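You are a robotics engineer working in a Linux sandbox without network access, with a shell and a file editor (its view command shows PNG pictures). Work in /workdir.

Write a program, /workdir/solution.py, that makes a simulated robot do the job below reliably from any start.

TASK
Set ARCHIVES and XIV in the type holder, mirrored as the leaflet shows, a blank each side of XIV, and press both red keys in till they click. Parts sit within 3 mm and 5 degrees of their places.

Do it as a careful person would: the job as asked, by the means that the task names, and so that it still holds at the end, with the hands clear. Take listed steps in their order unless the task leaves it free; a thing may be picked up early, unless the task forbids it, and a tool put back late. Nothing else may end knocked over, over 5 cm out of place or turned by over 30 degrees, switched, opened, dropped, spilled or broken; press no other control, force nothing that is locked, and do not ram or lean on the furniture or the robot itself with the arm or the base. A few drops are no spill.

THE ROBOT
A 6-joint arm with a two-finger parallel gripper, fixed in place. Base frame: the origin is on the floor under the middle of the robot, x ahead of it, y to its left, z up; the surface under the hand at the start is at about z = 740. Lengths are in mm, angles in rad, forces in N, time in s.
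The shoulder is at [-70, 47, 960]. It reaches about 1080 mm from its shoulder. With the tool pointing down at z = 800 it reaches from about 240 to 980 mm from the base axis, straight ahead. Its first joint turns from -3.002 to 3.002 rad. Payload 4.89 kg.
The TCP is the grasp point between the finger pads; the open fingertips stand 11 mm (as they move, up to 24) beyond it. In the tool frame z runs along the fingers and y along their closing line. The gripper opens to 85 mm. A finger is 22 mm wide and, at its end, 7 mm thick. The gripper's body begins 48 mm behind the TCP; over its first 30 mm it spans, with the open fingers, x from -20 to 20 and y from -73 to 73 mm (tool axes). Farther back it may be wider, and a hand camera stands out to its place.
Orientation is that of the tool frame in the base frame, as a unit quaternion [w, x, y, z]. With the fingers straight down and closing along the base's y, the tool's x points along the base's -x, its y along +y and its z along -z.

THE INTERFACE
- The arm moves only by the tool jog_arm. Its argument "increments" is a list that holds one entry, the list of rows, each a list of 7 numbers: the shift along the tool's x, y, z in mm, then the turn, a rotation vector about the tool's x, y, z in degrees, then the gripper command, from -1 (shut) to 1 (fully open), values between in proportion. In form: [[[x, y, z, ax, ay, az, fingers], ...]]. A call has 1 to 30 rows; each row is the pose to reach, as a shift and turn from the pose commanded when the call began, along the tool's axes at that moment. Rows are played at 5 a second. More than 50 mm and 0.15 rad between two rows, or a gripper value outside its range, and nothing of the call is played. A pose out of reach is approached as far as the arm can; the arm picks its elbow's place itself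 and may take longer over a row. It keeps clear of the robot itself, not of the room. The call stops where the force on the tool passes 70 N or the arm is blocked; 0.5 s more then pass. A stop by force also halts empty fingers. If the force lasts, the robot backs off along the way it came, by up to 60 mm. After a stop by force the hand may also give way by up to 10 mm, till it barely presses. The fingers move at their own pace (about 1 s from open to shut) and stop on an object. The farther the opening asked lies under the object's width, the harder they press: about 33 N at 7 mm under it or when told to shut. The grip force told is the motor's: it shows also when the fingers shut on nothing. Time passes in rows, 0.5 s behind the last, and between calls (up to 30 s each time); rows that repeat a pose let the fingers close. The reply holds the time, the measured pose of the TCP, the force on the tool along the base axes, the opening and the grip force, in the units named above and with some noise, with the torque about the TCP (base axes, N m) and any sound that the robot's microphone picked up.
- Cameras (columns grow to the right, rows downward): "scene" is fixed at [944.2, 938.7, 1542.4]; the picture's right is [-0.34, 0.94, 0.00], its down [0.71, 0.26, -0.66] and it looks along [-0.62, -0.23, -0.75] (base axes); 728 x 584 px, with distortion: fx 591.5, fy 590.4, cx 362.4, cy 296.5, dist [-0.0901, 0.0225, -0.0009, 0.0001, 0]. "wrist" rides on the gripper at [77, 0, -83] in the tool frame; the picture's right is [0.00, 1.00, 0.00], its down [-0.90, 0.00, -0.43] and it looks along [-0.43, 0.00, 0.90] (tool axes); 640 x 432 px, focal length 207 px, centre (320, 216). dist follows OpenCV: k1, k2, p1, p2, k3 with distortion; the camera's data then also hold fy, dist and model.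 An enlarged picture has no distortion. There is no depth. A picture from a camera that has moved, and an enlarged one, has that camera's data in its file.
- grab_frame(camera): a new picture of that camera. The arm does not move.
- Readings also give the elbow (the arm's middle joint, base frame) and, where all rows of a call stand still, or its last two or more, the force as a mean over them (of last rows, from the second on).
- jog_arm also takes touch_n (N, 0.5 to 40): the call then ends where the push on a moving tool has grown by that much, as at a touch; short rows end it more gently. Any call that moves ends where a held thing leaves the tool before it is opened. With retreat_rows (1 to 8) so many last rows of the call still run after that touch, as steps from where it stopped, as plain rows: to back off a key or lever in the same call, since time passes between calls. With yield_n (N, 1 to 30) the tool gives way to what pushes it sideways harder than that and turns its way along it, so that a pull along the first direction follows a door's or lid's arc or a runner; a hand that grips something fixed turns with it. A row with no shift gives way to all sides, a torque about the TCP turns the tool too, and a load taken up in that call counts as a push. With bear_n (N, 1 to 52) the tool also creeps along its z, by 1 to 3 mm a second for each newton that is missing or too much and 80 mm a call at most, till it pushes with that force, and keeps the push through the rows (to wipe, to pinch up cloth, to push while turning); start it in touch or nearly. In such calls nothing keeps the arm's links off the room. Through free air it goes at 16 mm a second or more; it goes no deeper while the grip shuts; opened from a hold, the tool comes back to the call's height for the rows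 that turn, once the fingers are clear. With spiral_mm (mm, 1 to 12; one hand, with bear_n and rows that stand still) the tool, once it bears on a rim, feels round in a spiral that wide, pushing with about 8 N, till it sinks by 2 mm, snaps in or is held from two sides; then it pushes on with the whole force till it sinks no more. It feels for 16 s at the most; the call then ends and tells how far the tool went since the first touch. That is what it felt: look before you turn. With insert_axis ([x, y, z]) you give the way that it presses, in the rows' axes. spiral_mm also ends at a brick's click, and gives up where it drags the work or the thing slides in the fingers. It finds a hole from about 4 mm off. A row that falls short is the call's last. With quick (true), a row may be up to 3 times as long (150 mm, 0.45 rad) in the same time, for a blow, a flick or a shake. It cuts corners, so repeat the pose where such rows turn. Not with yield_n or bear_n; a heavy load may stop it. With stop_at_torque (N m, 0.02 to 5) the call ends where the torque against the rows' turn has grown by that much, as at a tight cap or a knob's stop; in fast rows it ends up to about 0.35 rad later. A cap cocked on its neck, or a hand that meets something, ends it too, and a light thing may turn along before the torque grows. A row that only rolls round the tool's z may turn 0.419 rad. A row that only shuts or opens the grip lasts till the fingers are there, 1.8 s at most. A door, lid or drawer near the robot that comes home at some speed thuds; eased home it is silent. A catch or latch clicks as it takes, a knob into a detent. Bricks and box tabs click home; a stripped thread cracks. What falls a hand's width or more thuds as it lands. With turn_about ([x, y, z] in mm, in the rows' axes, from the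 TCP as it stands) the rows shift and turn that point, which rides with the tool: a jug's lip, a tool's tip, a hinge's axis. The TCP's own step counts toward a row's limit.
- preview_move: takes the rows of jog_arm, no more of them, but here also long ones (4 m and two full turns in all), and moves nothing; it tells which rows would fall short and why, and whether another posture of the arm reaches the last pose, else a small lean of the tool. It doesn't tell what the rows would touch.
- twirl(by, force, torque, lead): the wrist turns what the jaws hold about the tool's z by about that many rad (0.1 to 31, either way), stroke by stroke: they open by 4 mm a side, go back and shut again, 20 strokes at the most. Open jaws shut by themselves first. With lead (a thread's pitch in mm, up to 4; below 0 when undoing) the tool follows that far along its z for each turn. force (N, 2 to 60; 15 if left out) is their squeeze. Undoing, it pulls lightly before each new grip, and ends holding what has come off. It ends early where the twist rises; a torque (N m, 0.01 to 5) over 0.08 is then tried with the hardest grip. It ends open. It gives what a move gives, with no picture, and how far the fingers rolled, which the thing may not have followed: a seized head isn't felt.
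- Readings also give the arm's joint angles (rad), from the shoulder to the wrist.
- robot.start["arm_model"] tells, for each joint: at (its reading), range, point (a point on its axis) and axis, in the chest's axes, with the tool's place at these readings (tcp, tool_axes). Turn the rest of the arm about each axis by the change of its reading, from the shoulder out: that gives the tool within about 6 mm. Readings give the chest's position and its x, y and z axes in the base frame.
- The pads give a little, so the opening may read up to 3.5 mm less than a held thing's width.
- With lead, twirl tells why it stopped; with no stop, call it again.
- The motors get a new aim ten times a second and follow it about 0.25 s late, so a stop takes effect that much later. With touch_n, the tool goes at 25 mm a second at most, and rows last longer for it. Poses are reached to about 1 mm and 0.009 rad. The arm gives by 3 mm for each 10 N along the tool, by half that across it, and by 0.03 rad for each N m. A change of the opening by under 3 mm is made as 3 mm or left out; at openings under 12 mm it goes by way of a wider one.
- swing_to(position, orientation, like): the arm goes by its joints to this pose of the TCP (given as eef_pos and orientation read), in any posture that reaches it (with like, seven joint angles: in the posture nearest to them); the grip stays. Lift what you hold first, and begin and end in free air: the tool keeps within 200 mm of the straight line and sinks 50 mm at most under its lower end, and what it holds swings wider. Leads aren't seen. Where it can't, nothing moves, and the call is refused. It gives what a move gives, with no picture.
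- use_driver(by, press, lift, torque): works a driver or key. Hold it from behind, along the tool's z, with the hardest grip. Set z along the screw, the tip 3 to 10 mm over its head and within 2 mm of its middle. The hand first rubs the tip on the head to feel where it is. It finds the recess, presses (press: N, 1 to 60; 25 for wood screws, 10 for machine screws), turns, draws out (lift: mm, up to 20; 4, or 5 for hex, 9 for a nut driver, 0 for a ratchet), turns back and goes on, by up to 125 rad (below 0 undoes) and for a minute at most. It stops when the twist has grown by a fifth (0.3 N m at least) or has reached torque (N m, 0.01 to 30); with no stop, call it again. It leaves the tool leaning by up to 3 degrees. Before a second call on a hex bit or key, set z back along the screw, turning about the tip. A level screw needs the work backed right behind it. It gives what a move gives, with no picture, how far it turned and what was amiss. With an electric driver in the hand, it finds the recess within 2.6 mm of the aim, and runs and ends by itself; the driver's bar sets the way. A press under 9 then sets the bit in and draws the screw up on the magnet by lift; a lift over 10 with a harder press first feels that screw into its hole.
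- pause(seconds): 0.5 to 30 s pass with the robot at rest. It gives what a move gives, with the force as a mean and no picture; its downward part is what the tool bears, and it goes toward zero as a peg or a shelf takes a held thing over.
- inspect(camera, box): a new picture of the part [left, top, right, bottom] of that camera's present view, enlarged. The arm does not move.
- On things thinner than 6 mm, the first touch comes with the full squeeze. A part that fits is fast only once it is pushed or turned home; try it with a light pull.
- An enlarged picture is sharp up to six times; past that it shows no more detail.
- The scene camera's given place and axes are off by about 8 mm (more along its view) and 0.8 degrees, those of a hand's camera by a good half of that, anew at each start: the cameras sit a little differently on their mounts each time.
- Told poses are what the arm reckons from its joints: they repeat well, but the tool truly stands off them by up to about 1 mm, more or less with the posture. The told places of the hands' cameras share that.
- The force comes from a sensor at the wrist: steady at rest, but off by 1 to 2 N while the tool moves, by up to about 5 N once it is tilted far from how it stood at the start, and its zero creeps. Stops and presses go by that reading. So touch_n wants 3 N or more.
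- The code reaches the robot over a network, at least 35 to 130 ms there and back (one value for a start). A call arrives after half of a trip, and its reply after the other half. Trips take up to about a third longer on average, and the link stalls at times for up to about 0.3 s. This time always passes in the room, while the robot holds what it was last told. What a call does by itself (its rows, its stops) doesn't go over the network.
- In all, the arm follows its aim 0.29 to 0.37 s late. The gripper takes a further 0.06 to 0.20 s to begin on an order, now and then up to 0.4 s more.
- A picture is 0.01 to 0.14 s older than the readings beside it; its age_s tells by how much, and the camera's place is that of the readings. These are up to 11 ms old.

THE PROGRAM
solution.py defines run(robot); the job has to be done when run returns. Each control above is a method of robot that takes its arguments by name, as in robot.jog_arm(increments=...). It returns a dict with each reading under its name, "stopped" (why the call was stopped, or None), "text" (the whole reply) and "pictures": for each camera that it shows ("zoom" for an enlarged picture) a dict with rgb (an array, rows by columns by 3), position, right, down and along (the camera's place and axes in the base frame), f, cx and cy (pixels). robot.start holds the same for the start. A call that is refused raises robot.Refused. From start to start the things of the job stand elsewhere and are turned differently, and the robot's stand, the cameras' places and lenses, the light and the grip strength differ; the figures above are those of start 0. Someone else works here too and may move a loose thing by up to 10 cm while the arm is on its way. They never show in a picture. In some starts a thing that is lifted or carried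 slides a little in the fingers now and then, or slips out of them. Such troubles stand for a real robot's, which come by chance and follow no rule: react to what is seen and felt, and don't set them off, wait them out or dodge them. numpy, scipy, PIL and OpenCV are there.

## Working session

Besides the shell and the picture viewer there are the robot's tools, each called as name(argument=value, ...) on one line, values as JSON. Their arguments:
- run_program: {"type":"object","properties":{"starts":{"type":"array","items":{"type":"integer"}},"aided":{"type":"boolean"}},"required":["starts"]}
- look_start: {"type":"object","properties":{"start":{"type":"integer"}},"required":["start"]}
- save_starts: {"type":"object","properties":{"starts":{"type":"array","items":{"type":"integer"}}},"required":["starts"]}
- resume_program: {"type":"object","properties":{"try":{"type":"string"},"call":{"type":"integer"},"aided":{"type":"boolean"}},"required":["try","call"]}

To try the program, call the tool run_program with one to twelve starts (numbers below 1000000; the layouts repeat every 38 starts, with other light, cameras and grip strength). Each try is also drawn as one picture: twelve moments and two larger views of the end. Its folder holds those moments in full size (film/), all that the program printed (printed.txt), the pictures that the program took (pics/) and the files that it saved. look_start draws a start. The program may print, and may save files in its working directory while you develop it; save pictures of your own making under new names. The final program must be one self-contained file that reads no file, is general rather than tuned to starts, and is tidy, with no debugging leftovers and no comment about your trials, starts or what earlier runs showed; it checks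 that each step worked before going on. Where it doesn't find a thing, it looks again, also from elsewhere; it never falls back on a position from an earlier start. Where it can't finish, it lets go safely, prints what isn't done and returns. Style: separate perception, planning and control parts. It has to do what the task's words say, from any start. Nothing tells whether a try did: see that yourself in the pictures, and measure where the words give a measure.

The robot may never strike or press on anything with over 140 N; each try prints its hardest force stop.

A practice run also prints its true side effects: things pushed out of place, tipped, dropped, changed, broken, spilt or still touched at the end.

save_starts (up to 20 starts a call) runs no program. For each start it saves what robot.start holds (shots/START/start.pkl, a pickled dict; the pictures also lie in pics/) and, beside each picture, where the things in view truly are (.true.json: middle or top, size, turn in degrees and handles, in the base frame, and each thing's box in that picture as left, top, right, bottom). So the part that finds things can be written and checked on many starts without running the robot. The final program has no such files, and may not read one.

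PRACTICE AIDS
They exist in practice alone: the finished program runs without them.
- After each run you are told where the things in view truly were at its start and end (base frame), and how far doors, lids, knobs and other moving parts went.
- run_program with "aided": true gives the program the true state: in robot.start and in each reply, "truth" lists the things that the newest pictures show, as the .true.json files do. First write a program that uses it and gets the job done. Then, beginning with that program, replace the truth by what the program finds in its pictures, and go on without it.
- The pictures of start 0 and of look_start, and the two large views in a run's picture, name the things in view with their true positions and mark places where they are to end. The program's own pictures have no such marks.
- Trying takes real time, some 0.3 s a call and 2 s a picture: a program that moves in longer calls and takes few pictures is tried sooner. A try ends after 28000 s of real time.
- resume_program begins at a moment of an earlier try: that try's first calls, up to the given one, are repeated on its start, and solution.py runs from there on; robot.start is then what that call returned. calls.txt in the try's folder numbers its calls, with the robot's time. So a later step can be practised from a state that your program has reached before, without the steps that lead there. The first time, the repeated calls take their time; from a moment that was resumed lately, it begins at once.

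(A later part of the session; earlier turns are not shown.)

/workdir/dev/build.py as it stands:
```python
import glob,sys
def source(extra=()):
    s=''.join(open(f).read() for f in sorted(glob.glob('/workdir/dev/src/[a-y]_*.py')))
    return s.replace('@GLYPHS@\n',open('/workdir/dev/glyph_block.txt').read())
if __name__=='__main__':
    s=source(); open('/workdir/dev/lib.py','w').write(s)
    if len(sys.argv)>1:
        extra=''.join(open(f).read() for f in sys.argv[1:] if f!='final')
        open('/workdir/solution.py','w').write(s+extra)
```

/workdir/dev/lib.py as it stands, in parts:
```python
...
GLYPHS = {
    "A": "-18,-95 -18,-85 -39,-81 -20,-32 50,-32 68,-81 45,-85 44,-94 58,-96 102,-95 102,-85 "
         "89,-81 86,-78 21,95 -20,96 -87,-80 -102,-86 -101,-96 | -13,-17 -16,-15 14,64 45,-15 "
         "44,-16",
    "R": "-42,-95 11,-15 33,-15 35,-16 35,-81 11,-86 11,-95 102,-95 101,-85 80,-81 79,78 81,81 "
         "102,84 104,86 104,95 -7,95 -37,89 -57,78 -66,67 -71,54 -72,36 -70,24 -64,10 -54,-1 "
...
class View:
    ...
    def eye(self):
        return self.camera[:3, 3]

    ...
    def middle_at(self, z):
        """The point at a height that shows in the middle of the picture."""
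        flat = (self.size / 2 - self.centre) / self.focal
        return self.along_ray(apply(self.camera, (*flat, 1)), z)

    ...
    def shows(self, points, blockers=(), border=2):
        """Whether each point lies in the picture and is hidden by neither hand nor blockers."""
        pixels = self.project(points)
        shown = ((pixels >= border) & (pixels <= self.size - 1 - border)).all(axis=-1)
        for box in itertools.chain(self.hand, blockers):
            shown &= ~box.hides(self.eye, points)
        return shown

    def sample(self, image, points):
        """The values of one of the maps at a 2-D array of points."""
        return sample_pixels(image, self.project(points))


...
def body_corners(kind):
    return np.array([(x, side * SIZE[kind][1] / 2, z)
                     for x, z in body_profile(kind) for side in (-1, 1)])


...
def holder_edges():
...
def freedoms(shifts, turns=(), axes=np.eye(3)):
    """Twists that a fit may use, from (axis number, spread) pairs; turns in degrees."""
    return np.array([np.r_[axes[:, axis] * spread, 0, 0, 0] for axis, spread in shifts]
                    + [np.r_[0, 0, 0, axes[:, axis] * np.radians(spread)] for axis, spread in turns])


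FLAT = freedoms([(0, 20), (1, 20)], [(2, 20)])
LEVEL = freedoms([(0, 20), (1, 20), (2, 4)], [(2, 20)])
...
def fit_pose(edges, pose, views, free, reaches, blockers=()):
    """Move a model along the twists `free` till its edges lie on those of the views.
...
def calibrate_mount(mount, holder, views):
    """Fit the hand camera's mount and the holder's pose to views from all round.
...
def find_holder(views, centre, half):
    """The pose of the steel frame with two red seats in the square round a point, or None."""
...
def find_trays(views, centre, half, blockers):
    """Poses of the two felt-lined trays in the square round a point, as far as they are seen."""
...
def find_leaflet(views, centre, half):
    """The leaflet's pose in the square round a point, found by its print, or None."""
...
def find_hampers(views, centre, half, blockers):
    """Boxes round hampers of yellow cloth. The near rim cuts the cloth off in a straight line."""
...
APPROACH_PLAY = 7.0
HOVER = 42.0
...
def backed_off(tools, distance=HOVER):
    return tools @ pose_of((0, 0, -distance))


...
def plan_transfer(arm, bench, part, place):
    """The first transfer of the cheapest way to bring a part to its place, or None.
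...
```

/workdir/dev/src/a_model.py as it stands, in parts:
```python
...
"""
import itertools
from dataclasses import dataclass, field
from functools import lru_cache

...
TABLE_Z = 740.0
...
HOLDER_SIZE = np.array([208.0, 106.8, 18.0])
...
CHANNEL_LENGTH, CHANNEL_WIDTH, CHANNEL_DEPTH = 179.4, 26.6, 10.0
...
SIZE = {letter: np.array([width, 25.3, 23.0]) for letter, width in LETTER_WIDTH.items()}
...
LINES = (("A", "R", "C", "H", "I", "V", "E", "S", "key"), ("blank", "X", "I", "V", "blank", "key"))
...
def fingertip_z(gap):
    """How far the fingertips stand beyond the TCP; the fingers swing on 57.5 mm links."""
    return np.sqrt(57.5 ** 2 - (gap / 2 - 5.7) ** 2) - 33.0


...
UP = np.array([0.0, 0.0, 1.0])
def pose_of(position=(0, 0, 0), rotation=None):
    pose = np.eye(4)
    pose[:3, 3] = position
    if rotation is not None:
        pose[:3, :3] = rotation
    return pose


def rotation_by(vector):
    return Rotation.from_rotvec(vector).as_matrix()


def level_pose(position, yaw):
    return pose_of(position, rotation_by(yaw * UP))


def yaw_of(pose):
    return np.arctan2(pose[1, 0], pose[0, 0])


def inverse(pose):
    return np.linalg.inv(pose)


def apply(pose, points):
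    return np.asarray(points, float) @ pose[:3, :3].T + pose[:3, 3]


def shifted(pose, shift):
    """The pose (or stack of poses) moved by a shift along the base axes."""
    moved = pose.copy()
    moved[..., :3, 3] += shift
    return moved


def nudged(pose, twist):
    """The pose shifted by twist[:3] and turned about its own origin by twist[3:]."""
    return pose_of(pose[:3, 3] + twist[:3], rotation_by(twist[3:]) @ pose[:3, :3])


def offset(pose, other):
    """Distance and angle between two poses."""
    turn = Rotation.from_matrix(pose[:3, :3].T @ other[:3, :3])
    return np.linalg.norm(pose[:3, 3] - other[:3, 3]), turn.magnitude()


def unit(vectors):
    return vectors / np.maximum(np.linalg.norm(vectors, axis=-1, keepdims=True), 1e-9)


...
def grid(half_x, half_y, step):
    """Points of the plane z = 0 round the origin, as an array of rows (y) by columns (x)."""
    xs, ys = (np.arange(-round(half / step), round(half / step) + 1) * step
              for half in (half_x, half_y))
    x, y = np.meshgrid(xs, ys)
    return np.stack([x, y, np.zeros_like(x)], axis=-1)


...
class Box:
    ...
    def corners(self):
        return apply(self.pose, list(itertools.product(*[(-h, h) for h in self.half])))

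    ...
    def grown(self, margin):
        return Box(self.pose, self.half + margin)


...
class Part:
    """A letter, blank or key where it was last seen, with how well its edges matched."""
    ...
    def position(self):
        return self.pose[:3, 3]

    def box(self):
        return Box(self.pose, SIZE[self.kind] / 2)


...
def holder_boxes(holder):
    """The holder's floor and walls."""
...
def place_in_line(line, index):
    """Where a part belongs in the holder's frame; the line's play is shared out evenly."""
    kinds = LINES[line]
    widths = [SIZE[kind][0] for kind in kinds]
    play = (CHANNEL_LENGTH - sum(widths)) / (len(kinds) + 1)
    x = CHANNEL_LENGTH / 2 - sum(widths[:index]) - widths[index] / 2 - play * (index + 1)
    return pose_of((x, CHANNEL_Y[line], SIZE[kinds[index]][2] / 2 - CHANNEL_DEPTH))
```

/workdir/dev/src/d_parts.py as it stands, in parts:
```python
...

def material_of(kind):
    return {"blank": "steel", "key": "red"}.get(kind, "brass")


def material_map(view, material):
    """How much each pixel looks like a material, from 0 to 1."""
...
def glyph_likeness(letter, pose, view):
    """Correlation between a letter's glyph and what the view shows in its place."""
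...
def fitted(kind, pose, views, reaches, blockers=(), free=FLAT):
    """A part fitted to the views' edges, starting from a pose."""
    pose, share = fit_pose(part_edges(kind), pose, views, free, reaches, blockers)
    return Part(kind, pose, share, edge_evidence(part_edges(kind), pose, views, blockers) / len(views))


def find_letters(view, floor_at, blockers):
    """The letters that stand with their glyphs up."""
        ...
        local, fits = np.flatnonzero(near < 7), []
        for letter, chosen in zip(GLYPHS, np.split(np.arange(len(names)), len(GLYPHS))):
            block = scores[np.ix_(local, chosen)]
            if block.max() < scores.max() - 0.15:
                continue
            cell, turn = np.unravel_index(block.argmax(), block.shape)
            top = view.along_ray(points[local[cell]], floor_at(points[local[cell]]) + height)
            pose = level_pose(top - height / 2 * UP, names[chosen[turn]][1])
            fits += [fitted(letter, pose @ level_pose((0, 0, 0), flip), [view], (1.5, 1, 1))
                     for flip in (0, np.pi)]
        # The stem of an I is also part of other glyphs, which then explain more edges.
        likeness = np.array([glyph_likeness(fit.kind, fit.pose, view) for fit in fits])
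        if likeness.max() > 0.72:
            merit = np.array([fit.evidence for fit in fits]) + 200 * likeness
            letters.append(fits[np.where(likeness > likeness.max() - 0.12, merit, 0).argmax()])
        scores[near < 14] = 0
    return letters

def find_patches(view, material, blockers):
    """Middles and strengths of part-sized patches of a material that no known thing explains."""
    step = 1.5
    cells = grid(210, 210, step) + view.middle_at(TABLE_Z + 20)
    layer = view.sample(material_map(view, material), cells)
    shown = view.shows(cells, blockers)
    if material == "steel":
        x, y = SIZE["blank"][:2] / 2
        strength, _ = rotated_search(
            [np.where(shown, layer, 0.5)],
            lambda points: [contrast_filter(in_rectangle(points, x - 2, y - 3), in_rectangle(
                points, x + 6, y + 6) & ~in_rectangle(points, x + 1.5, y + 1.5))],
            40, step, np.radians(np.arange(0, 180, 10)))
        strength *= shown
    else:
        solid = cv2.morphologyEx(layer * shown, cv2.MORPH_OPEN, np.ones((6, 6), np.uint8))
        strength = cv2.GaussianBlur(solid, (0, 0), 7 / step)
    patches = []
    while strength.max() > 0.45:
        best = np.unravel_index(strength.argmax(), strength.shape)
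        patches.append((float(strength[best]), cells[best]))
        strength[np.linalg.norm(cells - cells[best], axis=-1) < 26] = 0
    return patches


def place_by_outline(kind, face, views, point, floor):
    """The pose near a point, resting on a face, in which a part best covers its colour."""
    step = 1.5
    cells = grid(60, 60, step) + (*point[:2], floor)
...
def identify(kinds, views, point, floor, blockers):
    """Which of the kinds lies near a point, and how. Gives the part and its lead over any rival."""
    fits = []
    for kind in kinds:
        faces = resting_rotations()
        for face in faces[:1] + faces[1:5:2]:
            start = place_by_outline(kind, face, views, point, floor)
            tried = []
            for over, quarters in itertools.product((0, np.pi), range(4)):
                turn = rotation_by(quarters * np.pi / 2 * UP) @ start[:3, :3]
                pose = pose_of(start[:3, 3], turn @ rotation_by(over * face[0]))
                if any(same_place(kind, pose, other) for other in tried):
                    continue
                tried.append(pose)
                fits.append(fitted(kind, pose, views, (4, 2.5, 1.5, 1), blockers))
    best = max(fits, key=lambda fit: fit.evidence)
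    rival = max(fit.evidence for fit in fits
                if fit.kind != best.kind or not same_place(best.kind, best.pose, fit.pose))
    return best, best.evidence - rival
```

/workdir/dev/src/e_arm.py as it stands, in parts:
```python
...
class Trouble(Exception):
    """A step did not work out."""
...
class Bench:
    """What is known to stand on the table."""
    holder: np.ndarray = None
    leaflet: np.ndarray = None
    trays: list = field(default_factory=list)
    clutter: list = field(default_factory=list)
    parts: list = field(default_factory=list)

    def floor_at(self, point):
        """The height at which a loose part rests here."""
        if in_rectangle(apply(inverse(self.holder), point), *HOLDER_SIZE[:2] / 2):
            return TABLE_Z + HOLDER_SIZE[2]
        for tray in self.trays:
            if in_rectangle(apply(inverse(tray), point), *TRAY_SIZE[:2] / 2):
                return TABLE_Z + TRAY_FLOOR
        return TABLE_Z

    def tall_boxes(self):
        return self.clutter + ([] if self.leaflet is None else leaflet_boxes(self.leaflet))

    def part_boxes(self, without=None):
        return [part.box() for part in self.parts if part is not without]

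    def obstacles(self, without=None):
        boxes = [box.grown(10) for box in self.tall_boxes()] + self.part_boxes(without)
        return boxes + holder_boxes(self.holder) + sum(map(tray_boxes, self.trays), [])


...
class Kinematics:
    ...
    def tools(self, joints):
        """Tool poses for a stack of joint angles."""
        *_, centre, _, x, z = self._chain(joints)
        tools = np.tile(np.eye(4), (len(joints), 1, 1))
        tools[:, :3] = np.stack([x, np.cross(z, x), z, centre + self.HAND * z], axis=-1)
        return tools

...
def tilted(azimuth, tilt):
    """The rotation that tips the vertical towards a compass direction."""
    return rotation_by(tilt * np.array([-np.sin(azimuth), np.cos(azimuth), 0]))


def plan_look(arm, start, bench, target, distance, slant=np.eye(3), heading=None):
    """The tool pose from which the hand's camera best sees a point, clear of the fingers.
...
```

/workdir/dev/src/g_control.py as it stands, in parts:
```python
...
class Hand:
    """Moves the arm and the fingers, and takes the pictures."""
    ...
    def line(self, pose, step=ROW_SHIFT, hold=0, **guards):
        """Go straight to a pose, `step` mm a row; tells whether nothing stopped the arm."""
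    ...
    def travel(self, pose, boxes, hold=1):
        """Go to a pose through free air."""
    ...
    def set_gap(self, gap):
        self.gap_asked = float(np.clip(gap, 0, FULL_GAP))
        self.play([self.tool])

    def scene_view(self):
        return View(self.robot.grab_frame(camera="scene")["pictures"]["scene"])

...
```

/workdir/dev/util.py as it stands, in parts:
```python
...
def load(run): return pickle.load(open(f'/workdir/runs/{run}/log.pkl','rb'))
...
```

```bash
cd /workdir/dev && python3 - <<'EOF'
p='src/d_parts.py'; s=open(p).read()
s=s.replace('''def find_patches(view, material, blockers):
    """Middles and strengths of part-sized patches of a material that no known thing explains."""''','''def find_patches(view, material, floor_at, blockers):
    """Strengths and middles of part-sized patches of a material that no known thing explains."""''')
s=s.replace('''        patches.append((float(strength[best]), cells[best]))
        strength[np.linalg.norm(cells - cells[best], axis=-1) < 26] = 0
    return patches
''','''        patches.append((float(strength[best]), cells[best]))
        strength[np.linalg.norm(cells - cells[best], axis=-1) < 26] = 0
    if material == "steel":  # Felt has nearly the colour of steel, so the edges count as well.
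        for index, (strength, point) in enumerate(patches):
            pose = place_by_outline("blank", np.eye(3), [view], point, floor_at(point))
            patches[index] = (strength + fitted("blank", pose, [view], WIDE_REACH).share - 0.6, point)
    return patches
''')
s=s.replace("(4, 2.5, 1.5, 1)","WIDE_REACH")
s=s.replace('''def material_of(kind):''','''WIDE_REACH, NEAR_REACH = (4, 2.5, 1.5, 1), (1.5, 1, 1)


def material_of(kind):''').replace("[view], (1.5, 1, 1))","[view], NEAR_REACH)")
s+='''

def stands_upright(pose):
    return pose[2, 2] > 0.9


def colour_cover(part, views, blockers=()):
    """The share of a part's uppermost face that has the colour of its material."""
    axis = abs(part.pose[2, :3]).argmax()
    face = np.roll(grid(0.36, 0.36, 0.09) + (0, 0, 0.5 * np.sign(part.pose[2, axis])), axis + 1, -1)
    points = apply(part.pose, face * SIZE[part.kind])
    values = np.concatenate([
        view.sample(material_map(view, material_of(part.kind)), points)[view.shows(points, blockers)]
        for view in views])
    return float(values.mean()) if len(values) else 0.0


def convincing(part, views, blockers=()):
    """Whether the views bear a fitted part out, by its edges and by its glyph or its colour."""
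    if part.kind in GLYPHS and stands_upright(part.pose):
        return part.share > 0.5 and max(glyph_likeness(part.kind, part.pose, view)
                                        for view in views) > 0.65
    return part.share > 0.5 and colour_cover(part, views, blockers) > 0.5


def find_again(part, views, blockers, free=FLAT):
    """The part as the views show it within some millimetres of its last pose, or None."""
    turns = (0, np.pi) if part.kind == "H" and stands_upright(part.pose) else (0,)
    for shifts in (np.zeros((1, 3)), grid(3.5, 3.5, 3.5).reshape(-1, 3)):
        fits = [fitted(part.kind, shifted(part.pose @ level_pose((0, 0, 0), turn), shift), views,
                       WIDE_REACH[1:], blockers, free) for shift in shifts for turn in turns]
        fits = [fit for fit in fits if convincing(fit, views, blockers)]
        if fits:
            return max(fits, key=lambda fit: fit.evidence)
    return None


def find_in_hand(kind, pose, view, blockers):
    """A held part as the view shows it, or None; it may have slid and turned between the pads."""
    axes = view.tool[:3, :3]

    def attempt(start, slide, turn, reaches):
        free = freedoms([(0, slide), (1, 1), (2, slide)], [(0, 0.5), (1, turn), (2, 0.7)], axes)
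        return fitted(kind, start, [view], reaches, blockers, free)

    best = attempt(pose, 0.7, 1.0, WIDE_REACH[1:])
    if best.share < 0.7:
        starts = [nudged(pose, np.r_[axes @ (x, 0, z), axes[:, 1] * np.radians(turn)])
                  for x, z, turn in itertools.product((-4, 0, 4), (0, 4, 8), (-14, 0, 14))]
        slid = max((attempt(start, 5, 10, WIDE_REACH) for start in starts),
                   key=lambda fit: fit.evidence)
        best = slid if slid.evidence > best.evidence + 5 else best
    return best if best.share > 0.45 else None
'''
open(p,'w').write(s)

p='src/e_arm.py'; s=open(p).read()
s=s.replace('''    parts: list = field(default_factory=list)

''','''    parts: list = field(default_factory=list)
    seated: dict = field(default_factory=dict)

    def loose(self):
        return [part for part in self.parts if part not in self.seated.values()]

    def move_holder(self, pose):
        for part in self.seated.values():
            part.pose = pose @ inverse(self.holder) @ part.pose
        self.holder = pose

    def missing(self):
        """The kinds of the job's parts that are not known to be anywhere."""
        wanted = Counter(itertools.chain(*LINES))
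        return list((wanted - Counter(part.kind for part in self.parts)).elements())

''',1)
s=s.replace("box.grown(10)","box.grown(5)")
open(p,'w').write(s)
p='src/a_model.py'; s=open(p).read()
s=s.replace("import itertools\n","import itertools\nfrom collections import Counter\n")
open(p,'w').write(s)
EOF
cat > src/h_survey.py <<'EOF'


LOOK_ROUND_Z, SCAN_DISTANCE, CLOSE_DISTANCE = 1110.0, 260.0, 165.0


def cube_corners(point, half):
    return Box(pose_of(point), np.full(3, float(half))).corners()


class Survey:
    """Takes the hand's camera round the table and keeps the bench up to date."""

    def __init__(self, hand):
        self.hand, self.bench = hand, Bench()

    def look(self, target, distance, slant=np.eye(3), heading=None):
        hand = self.hand
        pose = plan_look(hand.arm, hand.joints, self.bench, target, distance, slant, heading)
        hand.travel(pose, self.bench.obstacles(), hold=2)

    def look_round(self, point):
        """Wide views to three sides, from high over a point."""
        hand, base = self.hand, self.hand.arm.base * (1, 1, 0)
        out = point * (1, 1, 0) - base
        above = base + unit(out) * np.clip(np.linalg.norm(out) - 60, 400, 750) + LOOK_ROUND_Z * UP
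        joints = hand.arm.joints(pose_of(above, rotation_by([np.pi, 0, 0]))[None])[0]
        views = []
        for joints[0, 5] in (0.1, 1.4, 2.6):
            hand.travel(hand.arm.tools(joints)[0], [])
            views.append(hand.view())
        return views

    def find_bench(self):
        """Find the holder, calibrate the camera on it, and find what stands round it."""
        hand, bench = self.hand, self.bench
        scene = hand.scene_view()
        guesses = [scene.middle_at(TABLE_Z), hand.tool[:3, 3]]
        seen = find_holder([scene], guesses[0], 600)
        hand.line(shifted(hand.tool, max(LOOK_ROUND_Z - hand.tool[2, 3], 0) * UP))
        for guess in ([] if seen is None else [seen[:3, 3]]) + guesses:
            views = self.look_round(guess)
            bench.holder = find_holder(views, guess, 400)
            if bench.holder is not None:
                break
        else:
            raise Trouble("the holder is not to be seen")
        if np.linalg.norm((bench.holder[:3, 3] - guess)[:2]) > 120:
            views = self.look_round(bench.holder[:3, 3])
        self.find_furniture(views)
        self.calibrate(views)
        self.find_furniture(views)

    def find_furniture(self, views):
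        bench, middle = self.bench, self.bench.holder[:3, 3]
        bench.leaflet = (find_leaflet(views, middle, 450) if bench.leaflet is None
                         else find_leaflet(views, bench.leaflet[:3, 3], 20))
        bench.clutter = find_hampers(views, middle, 760, [])
        bench.trays = find_trays(views, middle, 520, bench.tall_boxes() + holder_boxes(bench.holder))

    def calibrate(self, views):
        hand, bench = self.hand, self.bench
        close, outward = [], hand.joints[0]
        for index, roll in enumerate((2.3, 1.15, 0, -1.15, -2.3)):
            heading = outward + np.pi - roll
            aside = rotation_by(heading * UP) @ (0, (0, 70, 0, -70, 0)[index], 0)
            try:
                self.look(bench.holder[:3, 3] + aside, (CLOSE_DISTANCE, 220)[index % 2],
                          heading=heading)
            except Trouble:
                continue
            close.append(hand.view(Box(bench.holder, HOLDER_SIZE / 2 + 15).corners()))
        hand.mount, bench.holder, miss = calibrate_mount(hand.mount, bench.holder, close + views)
        if miss > 0.6:
            raise Trouble("the views of the holder do not agree")

    def scan(self, point, thorough=False):
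        """Look down on the table round a point and bring the loose parts there up to date."""
        hand, bench = self.hand, self.bench
        point = np.array([*point[:2], TABLE_Z + 20])
        self.look(point, SCAN_DISTANCE)
        frame = level_pose(point, yaw_of(hand.tool))
        views = [hand.view(apply(frame, grid(105, 115, 105).reshape(-1, 3) + (x, y, 0)))
                 for x, y in itertools.product((-80, 80), (-90, 90))]
        fixed = bench.tall_boxes() + [part.box().grown(2) for part in bench.seated.values()]
        for part in bench.loose():
            showing = [view for view in views if view.shows(part.box().corners(), fixed).all()]
            if showing and not self.confirm(part, showing):
                bench.parts.remove(part)
        letters = [letter for view in views for letter in find_letters(view, bench.floor_at, fixed)]
        for letter in sorted(letters, key=lambda part: -part.evidence):
            self.add(letter)
        for material in ("red", "brass", "steel"):
            if not self.kinds_missing(material):
                continue
            known = fixed + [box.grown(2) for box in bench.part_boxes()]
            known += holder_boxes(bench.holder) if material == "steel" else []
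            patches = [patch for view in views
                       for patch in find_patches(view, material, bench.floor_at, known)]
            visited = [part.position for part in bench.parts]
            for strength, middle in sorted(patches, key=lambda patch: -patch[0])[:5]:
                fresh = all(np.linalg.norm((middle - other)[:2]) > 16 for other in visited)
                if fresh and strength > (0.3 if thorough else 0.5) and self.kinds_missing(material):
                    visited.append(middle)
                    self.examine(middle, self.kinds_missing(material))

    def kinds_missing(self, material):
        """What an unknown part of a material may be; brass may also be a spare letter."""
        kinds = {kind for kind in self.bench.missing() if material_of(kind) == material}
        if kinds and material == "brass":
            kinds |= set(GLYPHS) - set(itertools.chain(*LINES)) - {p.kind for p in self.bench.parts}
        return sorted(kinds)

    def add(self, part):
        if all(np.linalg.norm((part.position - other.position)[:2]) > 10 for other in self.bench.parts):
            self.bench.parts.append(part)

    def confirm(self, part, views):
        """Whether a part is still about where it was; its pose is taken anew."""
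        found = find_again(part, views, self.bench.part_boxes(part) + self.bench.tall_boxes())
        if found:
            part.pose = found.pose
        return found is not None

    def examine(self, point, kinds):
        """Look at an unknown part from several sides, till it is clear what it is and how it lies."""
        bench, views, part = self.bench, [], None
        inward = np.arctan2(*(self.hand.arm.base - point)[1::-1])
        for azimuth in inward + np.array([-1.0, 1.0, 2.5, -2.5]):
            try:
                self.look(point, CLOSE_DISTANCE, tilted(azimuth, 0.55))
            except Trouble:
                continue
            views.append(self.hand.view(cube_corners(point, 38)))
            if len(views) < 2:
                continue
            part, lead = identify(kinds, views, point, bench.floor_at(point), bench.part_boxes())
            if lead > 12 and part.share > 0.6:
                break
        if part and convincing(part, views, bench.part_boxes()):
            self.add(part)

    def search(self, kind, near=None):
        """Scan one place after another till no part of a kind is missing."""
        places = ([] if near is None else [near]) + [tray[:3, 3] for tray in self.bench.trays]
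        places.append(self.bench.holder[:3, 3])
        for thorough, place in itertools.product((False, True), places):
            try:
                self.scan(place, thorough)
            except Trouble:
                continue
            if kind not in self.bench.missing():
                return
EOF
cat > src/i_job.py <<'EOF'


# =================================================================================================
# The job
# =================================================================================================

SLIDE_IN = 3.0


class Lost(Trouble):
    """A part is not where it was thought to be."""


class Typesetter:
    """Brings the parts into the holder one by one, and checks each step."""

    def __init__(self, hand):
        self.hand, self.survey = hand, Survey(hand)
        self.bench = self.survey.bench

    def prepare(self):
        self.survey.find_bench()
        for tray in self.bench.trays:
            self.survey.scan(tray[:3, 3])

    def set_part(self, slot):
        """Bring a part of the right kind to a place, given as its line and its number there."""
        kind, last_seen = LINES[slot[0]][slot[1]], None
        for _ in range(10):
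            transfer = self.choose(kind, slot, last_seen)
            try:
                transfer = self.pick(transfer, slot)
                if transfer.final:
                    self.insert(transfer, slot)
                    return
                self.put_down(transfer)
            except Trouble:
                last_seen = self.hand.tool[:3, 3]
                self.let_go()
                self.survey.scan(last_seen)
        raise Trouble(f"the {kind} could not be set")

    def place_of(self, slot):
        return self.bench.holder @ place_in_line(*slot)

    def choose(self, kind, slot, last_seen):
        for _ in range(2):
            plans = [plan_transfer(self.hand.arm, self.bench, part, self.place_of(slot))
                     for part in self.bench.loose() if part.kind == kind]
            if any(plans):
                return min(filter(None, plans), key=lambda plan: plan.cost)
            self.survey.search(kind, last_seen)
        raise Trouble(f"no {kind} is found within reach")

    def pick(self, transfer, slot):
        """Grip the part and lift it; gives the transfer, planned anew if the part lay otherwise."""
        hand, bench, part = self.hand, self.bench, transfer.part
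        for _ in range(3):
            planned = part.pose
            hand.gap_asked = transfer.width + APPROACH_PLAY
            hand.travel(backed_off(part.pose @ transfer.grasp), bench.obstacles(), hold=2)
            if not self.survey.confirm(part, [hand.view(cube_corners(part.position, 32))]):
                bench.parts.remove(part)
                raise Trouble("the part is no longer there")
            distance, angle = offset(planned, part.pose)
            if distance < 5 and angle < 0.1:
                break
            transfer = plan_transfer(hand.arm, bench, part, self.place_of(slot))
            if transfer is None:
                raise Trouble("the part cannot be gripped as it lies")
        grip = part.pose @ transfer.grasp
        hand.line(backed_off(grip, 30))
        hand.line(grip, step=5, hold=1, touch_n=4)
        if offset(hand.tool, grip)[0] > 2.5:
            raise Trouble("the fingers met something")
        hand.set_gap(0)
        if abs(hand.gap - transfer.width) > 2.5:
            raise Trouble("the fingers did not get the part")
        bench.parts.remove(part)
        # The pads turn the part square and draw it to their middle.
        shift = inverse(hand.tool) @ grip
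        transfer.grasp = transfer.grasp @ pose_of(-shift[:3, 3] * (1, 0, 1))
        hand.hold_part(part.kind, transfer.grasp)
        if not hand.line(shifted(hand.tool, HOVER * UP), step=15):
            raise Trouble("the part did not come up")
        return transfer

    def sight_held_part(self, transfer, view):
        """Take the part's pose between the fingers anew."""
        kind = transfer.part.kind
        found = find_in_hand(kind, view.tool @ inverse(transfer.grasp), view, self.bench.part_boxes())
        if found is None or abs(self.hand.gap - transfer.width) > 2.5:
            raise Trouble("the part is not in the hand as it was")
        transfer.grasp = inverse(found.pose) @ view.tool
        self.hand.hold_part(kind, transfer.grasp)

    def sight_holder(self, view, blockers):
        bench = self.bench
        pose, share = fit_pose(holder_edges(), bench.holder, [view], LEVEL, WIDE_REACH,
                               bench.part_boxes() + blockers)
        if share < 0.4:
            raise Trouble("the holder is not where it was")
        bench.move_holder(pose)

    def put_down(self, transfer):
        hand, bench, part = self.hand, self.bench, transfer.part
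        hand.travel(shifted(transfer.target @ transfer.grasp, HOVER * UP), bench.obstacles(), hold=2)
        self.sight_held_part(transfer, hand.view(cube_corners(hand.tool[:3, 3], 35)))
        down = transfer.target @ transfer.grasp
        hand.line(shifted(down, 25 * UP))
        hand.line(shifted(down, -0.5 * UP), step=4, hold=1, touch_n=4)
        if hand.tool[2, 3] - down[2, 3] > 3:
            raise Trouble("the part met something on its way down")
        part.pose = shifted(transfer.target, (hand.tool[:3, 3] - down[:3, 3]) * (1, 1, 0))
        bench.parts.append(part)
        self.let_go()

    def insert(self, transfer, slot):
        """Lower the part into its channel a little short of its place, and slide it home."""
        hand, bench, part = self.hand, self.bench, transfer.part
        place = inverse(self.place_of(slot)) @ transfer.target
        place = place_in_line(*slot) @ place
        short = 0.0 if part.kind == "key" else SLIDE_IN

        def tool_at(x, y, z):
            return bench.holder @ shifted(place, (x, y, z)) @ transfer.grasp

        def sight():
            held = hand.tool @ inverse(transfer.grasp)
            view = hand.view(cube_corners(held[:3, 3] - 10 * UP, 45))
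            self.sight_held_part(transfer, view)
            held = view.tool @ inverse(transfer.grasp)
            self.sight_holder(view, [Box(held, SIZE[part.kind] / 2 + 1)])

        hand.travel(tool_at(-short, 0, HOVER), bench.obstacles(), hold=2)
        sight()
        for aside in (0, 0, 0.7, -0.7, 1.4, -1.4):
            hand.line(tool_at(-short, aside, CHANNEL_DEPTH + 6), step=5, hold=2, touch_n=5)
            sight()
            hand.line(tool_at(-short, aside, CHANNEL_DEPTH + 2), step=2, hold=1)
            hand.line(tool_at(-short, aside, 0), step=3, hold=1, touch_n=6)
            if hand.tool[2, 3] - tool_at(0, 0, 0)[2, 3] < 3:
                break
        else:
            raise Trouble("the part does not go into the channel")
        if short:
            hand.line(tool_at(0.5, 0, 0.3), step=1.5, hold=1)
        part.pose = bench.holder @ place
        bench.parts.append(part)
        self.let_go()
        view = hand.view(cube_corners(part.position, 45))
        self.sight_holder(view, [])
        found = find_again(Part(part.kind, bench.holder @ place), [view], bench.part_boxes(part)
                           + holder_boxes(bench.holder)[1:])
        if found is None:
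            raise Trouble("the part is not seen in its place")
        part.pose = found.pose
        bench.seated[slot] = part

    def let_go(self):
        """Open the fingers a little and draw the hand back."""
        hand = self.hand
        if hand.gap_asked < hand.gap - 1:
            hand.set_gap(hand.gap + APPROACH_PLAY)
        hand.load = hand.load[:0]
        hand.line(backed_off(hand.tool), step=15, hold=1)

    def press_key(self, slot):
        hand, bench = self.hand, self.bench
        key = bench.seated[slot]
        top = self.place_of(slot) @ pose_of((-3, 0, SIZE["key"][2] / 2 + fingertip_z(0)))
        options = np.array([top @ level_pose((0, 0, 0), turn) @ pose_of(rotation=rotation_by([np.pi, 0, 0]))
                            for turn in (0, np.pi)])
        joints, usable = hand.arm.joints(options)
        tool = options[np.where(usable, abs(joints[:, 5] - hand.joints[5]), np.inf).argmin()]
        hand.gap_asked = 0
        hand.travel(shifted(tool, 30 * UP), bench.obstacles(), hold=4)
        hand.line(shifted(tool, -3 * UP), step=3, touch_n=4)
        for _ in range(10):
            hand.line(shifted(hand.tool, -3 * UP), step=1, hold=2)
            if hand.reading["force"][2] > 50:
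                break
        hand.line(shifted(tool, HOVER * UP), step=15)


def run(robot):
    setter = Typesetter(Hand(robot))
    slots = [(line, index) for line, kinds in enumerate(LINES) for index in range(len(kinds))]
    keys = [slot for slot in slots if LINES[slot[0]][slot[1]] == "key"]
    setter.prepare()
    for slot in [slot for slot in slots if slot not in keys] + keys:
        setter.set_part(slot)
    for slot in keys:
        setter.press_key(slot)
EOF
python3 - <<'EOF'
p='/workdir/dev/src/g_control.py'; s=open(p).read()
s=s.replace('''    def scene_view(self):''','''    def hold_part(self, kind, grasp):
        """Note the part that rides with the tool, for the planning of ways."""
        self.load = np.column_stack([apply(inverse(grasp), body_corners(kind)),
                                     np.ones(len(body_corners(kind)))])

    def scene_view(self):''')
open(p,'w').write(s)
EOF
cat > x_trace.py <<'EOF'


# ---- development only ----
import pickle, traceback, time as _time
np.set_printoptions(suppress=True, precision=2, linewidth=200)
class Logged:
    def __init__(self, robot):
        self._r, self.start, self.Refused, self.log, self.tag = robot, robot.start, robot.Refused, [], ''
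        self.last = robot.start; self.n = 0; self.truth = None
    def __getattr__(self, name):
        def call(**kw):
            r = getattr(self._r, name)(**kw); self.n += 1
            if 'eef_pos' in r: self.last = r
            if r.get('truth'): self.truth = r['truth']
            for cam, p in (r.get('pictures') or {}).items():
                p = dict(p); p['rgb'] = cv2.imencode('.png', np.asarray(p['rgb']))[1]
                self.log.append(dict(tag=self.tag, n=self.n, cam=cam, pic=p, truth=r.get('truth'), read={k: v for k, v in self.last.items() if k not in ('pictures', 'arm_model', 'truth')}))
                print(f'      #{self.n} pic {len(self.log) - 1}')
            if name == 'jog_arm':
                extra = [l for l in r['text'].splitlines() if not any(l.startswith(k) for k in ('time_s', 'eef_pos', 'orientation', 'force', 'wrist_torque', 'finger_gap', 'grasp_force', 'joint angles', 'elbow', 'chest', 'mean force'))]
                print(f"      #{self.n} t={r['time_s']:.0f} rows={len(kw['increments'][0])} {({k: v for k, v in kw.items() if k != 'increments'}) or ''} pos={r['eef_pos']} F={r['force']} gap={r['finger_gap']} {r['stopped'] or ''} {' | '.join(extra)[:300]}")
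            return r
        return call
def _fmt(x):
    if isinstance(x, Part): return f"{x.kind}@{x.position.round(1)} yaw {np.degrees(yaw_of(x.pose)):.1f} up {x.pose[2,:3].round(2)} sh {x.share:.2f} ev {x.evidence:.0f}"
    if isinstance(x, Transfer):
        lean = lambda T: round(np.degrees(np.arctan2(T[2, 0], -T[2, 2])))
        return f"T[{_fmt(x.part)} w{x.width} lean {lean(x.part.pose @ x.grasp)}>{lean(x.target @ x.grasp)} to {x.target[:3,3].round()} final {x.final} c{x.cost:.1f}]"
    if isinstance(x, View): return 'view'
    if isinstance(x, np.ndarray): return str(x[:3, 3].round(1)) if x.shape == (4, 4) else str(x.round(1))
    if isinstance(x, (list, tuple)): return '(' + ','.join(map(_fmt, x[:6])) + ')' if not (x and isinstance(x[0], Box)) else 'boxes'
    if isinstance(x, float): return f'{x:.2f}'
    return str(x)[:40] if isinstance(x, (str, int, bool, type(None))) else ''
_state = {}
def _trace(owner, name, after=None, before=True):
    f = owner[name] if isinstance(owner, dict) else getattr(owner, name)
    def g(*a, **k):
        if before: print(f"{name}({', '.join(filter(None, map(_fmt, a)))})"); _state['robot'].tag = name
        try: r = f(*a, **k)
        except Trouble as e:
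            print(f'!! {name}: {e}'); raise
        if after: print(f'   {name} ->', after(r, *a))
        return r
    if isinstance(owner, dict): owner[name] = g
    else: setattr(owner, name, g)
def _rel(pose, ref):
    d = inverse(ref) @ pose
    return f"d={d[:3,3].round(2)} r={np.degrees(Rotation.from_matrix(d[:3,:3]).as_rotvec()).round(1)}"
for _n in ('set_part', 'pick', 'insert', 'put_down', 'press_key'): _trace(Typesetter, _n)
_trace(Survey, 'search'); _trace(Survey, 'examine')
_trace(Survey, 'scan', lambda r, s, *a: ' '.join(p.kind for p in s.bench.loose()) + ' missing ' + str(s.bench.missing()))
_trace(Survey, 'find_bench', lambda r, s: f"mount {_rel(s.hand.mount, s.hand.told_mount)} holder {_fmt(s.bench.holder)} {np.degrees(yaw_of(s.bench.holder)):.1f} leaflet {_fmt(s.bench.leaflet)} trays {_fmt(s.bench.trays)} clutter {len(s.bench.clutter)}")
_trace(globals(), 'identify', lambda r, *a: _fmt(r), False)
_trace(globals(), 'find_again', lambda r, p, *a: f'{p.kind} None' if r is None else f'{p.kind} {_rel(r.pose, p.pose)} sh {r.share:.2f}', False)
_trace(globals(), 'find_in_hand', lambda r, k, pose, *a: None if r is None else f'{_rel(r.pose, pose)} sh {r.share:.2f}', False)
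_mh = Bench.move_holder
def _move_holder(self, pose): print('   holder', _rel(pose, self.holder)); _mh(self, pose)
Bench.move_holder = _move_holder
_line = Hand.line
def _l(self, pose, *a, **k):
    r = _line(self, pose, *a, **k); print('         err(tool)', _rel(self.tool, pose)); return r
Hand.line = _l
_init = Typesetter.__init__
def _i(self, hand): _init(self, hand); _state['setter'] = self
Typesetter.__init__ = _i
_run = run
def run(robot):
    robot = _state['robot'] = Logged(robot); t0 = _time.process_time()
    try: _run(robot)
    except Exception: traceback.print_exc(file=__import__('sys').stdout)
    finally:
        s = _state['setter']; b = s.bench
        print('CPU', round(_time.process_time() - t0), 'calls', robot.n, 'pics', len(robot.log))
        pickle.dump(dict(log=robot.log, mount=s.hand.mount, base=s.hand.arm.base, bench=(b.holder, b.leaflet, b.trays, [(c.pose, c.half) for c in b.clutter]), parts=[(p.kind, p.pose) for p in b.parts]), open('log.pkl', 'wb'))
EOF
cd /workdir && python3 dev/build.py dev/x_trace.py && python3 -c "import solution"
```

```text
(no output)
```

run_program(starts=[1], aided=true)

```text
start 1: the program ran to its end; ended at 666 s after 376 calls; force stops 0; side effects: none; picture: runs/012_start1/film.png
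truly, at the start (base frame, mm): type holder middle [343.0, 775.0, 749.0], turned -67.0 degrees; letter a type middle [647.0, 580.0, 757.0], turned -19.0 degrees; letter r type middle [546.0, 631.0, 757.0], turned -65.0 degrees; letter c type middle [605.0, 575.0, 757.0], turned 180.0 degrees; letter h type middle [670.0, 630.0, 757.0], turned 180.0 degrees; letter i type middle [618.0, 694.0, 757.0], turned 39.0 degrees; letter v type middle [64.0, 633.0, 757.0], turned 56.0 degrees; letter e type middle [634.0, 624.0, 757.0], turned -1.0 degrees; letter s type middle [591.0, 622.0, 757.0], turned -138.0 degrees; blank spacer middle [135.0, 685.0, 755.0], turned 180.0 degrees; letter x type middle [4.0, 575.0, 757.0], turned 180.0 degrees; letter i type middle [521.0, 568.0, 757.0], turned -125.0 degrees; letter v type middle [58.0, 575.0, 757.0], turned 180.0 degrees; blank spacer middle [4.0, 671.0, 755.0], turned 114.0 degrees; red locking key middle [130.0, 626.0, 753.0], turned 119.0 degrees; red locking key middle [62.0, 674.0, 753.0], turned 117.0 degrees
truly, at the end (base frame, mm): type holder middle [343.0, 775.0, 749.0], turned -67.0 degrees; letter a type middle [396.0, 712.0, 760.0], turned -67.0 degrees; letter r type middle [387.0, 734.0, 760.0], turned -67.0 degrees; letter c type middle [379.0, 754.0, 760.0], turned -68.0 degrees; letter h type middle [370.0, 775.0, 760.0], turned -68.0 degrees; letter i type middle [324.0, 758.0, 760.0], turned -67.0 degrees; letter v type middle [317.0, 774.0, 760.0], turned -67.0 degrees; letter e type middle [348.0, 828.0, 760.0], turned -68.0 degrees; letter s type middle [340.0, 845.0, 760.0], turned -67.0 degrees; blank spacer middle [303.0, 809.0, 758.0], turned 113.0 degrees; letter x type middle [331.0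, 742.0, 760.0], turned -67.0 degrees; letter i type middle [363.0, 792.0, 760.0], turned 112.0 degrees; letter v type middle [356.0, 808.0, 760.0], turned -68.0 degrees; blank spacer middle [346.0, 707.0, 758.0], turned -67.0 degrees; red locking key middle [334.0, 860.0, 762.0], turned -67.0 degrees; red locking key middle [289.0, 841.0, 762.0], turned 113.0 degrees
e, as far along as the tool got joints allow a turn about the tool's z of: [3.84, -2.094] | stopped in row 11: the force on the tool changed by as much as was asked; the commanded pose now lies on the row's line, as far along as the tool got
         err(tool) d=[ 0.03  0.18 -5.  ] r=[ 0.  -0.   0.2]
      #366 t=646 rows=6  pos=[289.1, 843.3, 801.5] F=[-0.6, -0.7, 5.8] gap=0.0  joints allow a turn about the tool's z of: [3.84, -2.094]
         err(tool) d=[-0.05 -0.13 -2.8 ] r=[ 0.1 -0.1 -0. ]
      #367 t=648 rows=6  pos=[289.4, 843.4, 801.3] F=[-1.2, -2.1, 10.4] gap=0.0  joints allow a turn about the tool's z of: [3.84, -2.094]
         err(tool) d=[ 0.02 -0.32 -2.8 ] r=[ 0.  0. -0.]
      #368 t=650 rows=6  pos=[289.3, 843.1, 800.3] F=[-1.7, -4.0, 14.9] gap=0.0  joints allow a turn about the tool's z of: [3.84, -2.094] | heard: snap
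         err(tool) d=[ 0.24  0.2  -2.  ] r=[ 0.  0. -0.]
      #369 t=652 rows=6  pos=[289.3, 843.1, 800.2] F=[-2.5, -5.3, 19.8] gap=0.0  joints allow a turn about the tool's z of: [3.84, -2.094]
         err(tool) d=[-0.  -0.  -2.9] r=[ 0.2  0.  -0.1]
      #370 t=654 rows=6  pos=[289.3, 843.2, 800.2] F=[-2.9, -6.7, 25.5] gap=0.0  joints allow a turn about the tool's z of: [3.84, -2.094]
         err(tool) d=[-0.09 -0.05 -3.  ] r=[-0.1 -0.1  0.1]
      #371 t=656 rows=6  pos=[289.3, 843.2, 800.2] F=[-3.8, -8.1, 30.6] gap=0.0  joints allow a turn about the tool's z of: [3.84, -2.094]
         err(tool) d=[-0.01 -0.01 -3.  ] r=[ 0.2  0.  -0. ]
      #372 t=658 rows=6  pos=[289.3, 843.2, 800.2] F=[-4.4, -9.3, 35.8] gap=0.0  joints allow a turn about the tool's z of: [3.84, -2.094]
         err(tool) d=[-0.01 -0.02 -3.  ] r=[0. 0. 0.]
      #373 t=660 rows=6  pos=[289.3, 843.3, 800.2] F=[-5.0, -11.0, 40.8] gap=0.0  joints allow a turn about the tool's z of: [3.84, -2.094]
         err(tool) d=[-0.1  -0.06 -3.  ] r=[0. 0. 0.]
      #374 t=662 rows=6  pos=[289.3, 843.3, 800.2] F=[-5.6, -12.2, 45.7] gap=0.0  joints allow a turn about the tool's z of: [3.84, -2.094]
         err(tool) d=[-0.01 -0.02 -3.  ] r=[0. 0. 0.]
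      #375 t=664 rows=6  pos=[289.3, 843.3, 800.1] F=[-6.3, -13.8, 51.2] gap=0.0  joints allow a turn about the tool's z of: [3.84, -2.094]
         err(tool) d=[-0.   -0.02 -2.9 ] r=[0. 0. 0.]
      #376 t=666 rows=3  pos=[289.4, 843.3, 812.2] F=[-0.2, 0.5, -1.1] gap=0.0  joints allow a turn about the tool's z of: [3.84, -2.094]
         err(tool) d=[ 0.09 -0.23 29.5 ] r=[-0.3  0.1 -0.3]
CPU 101 calls 376 pics 100
```

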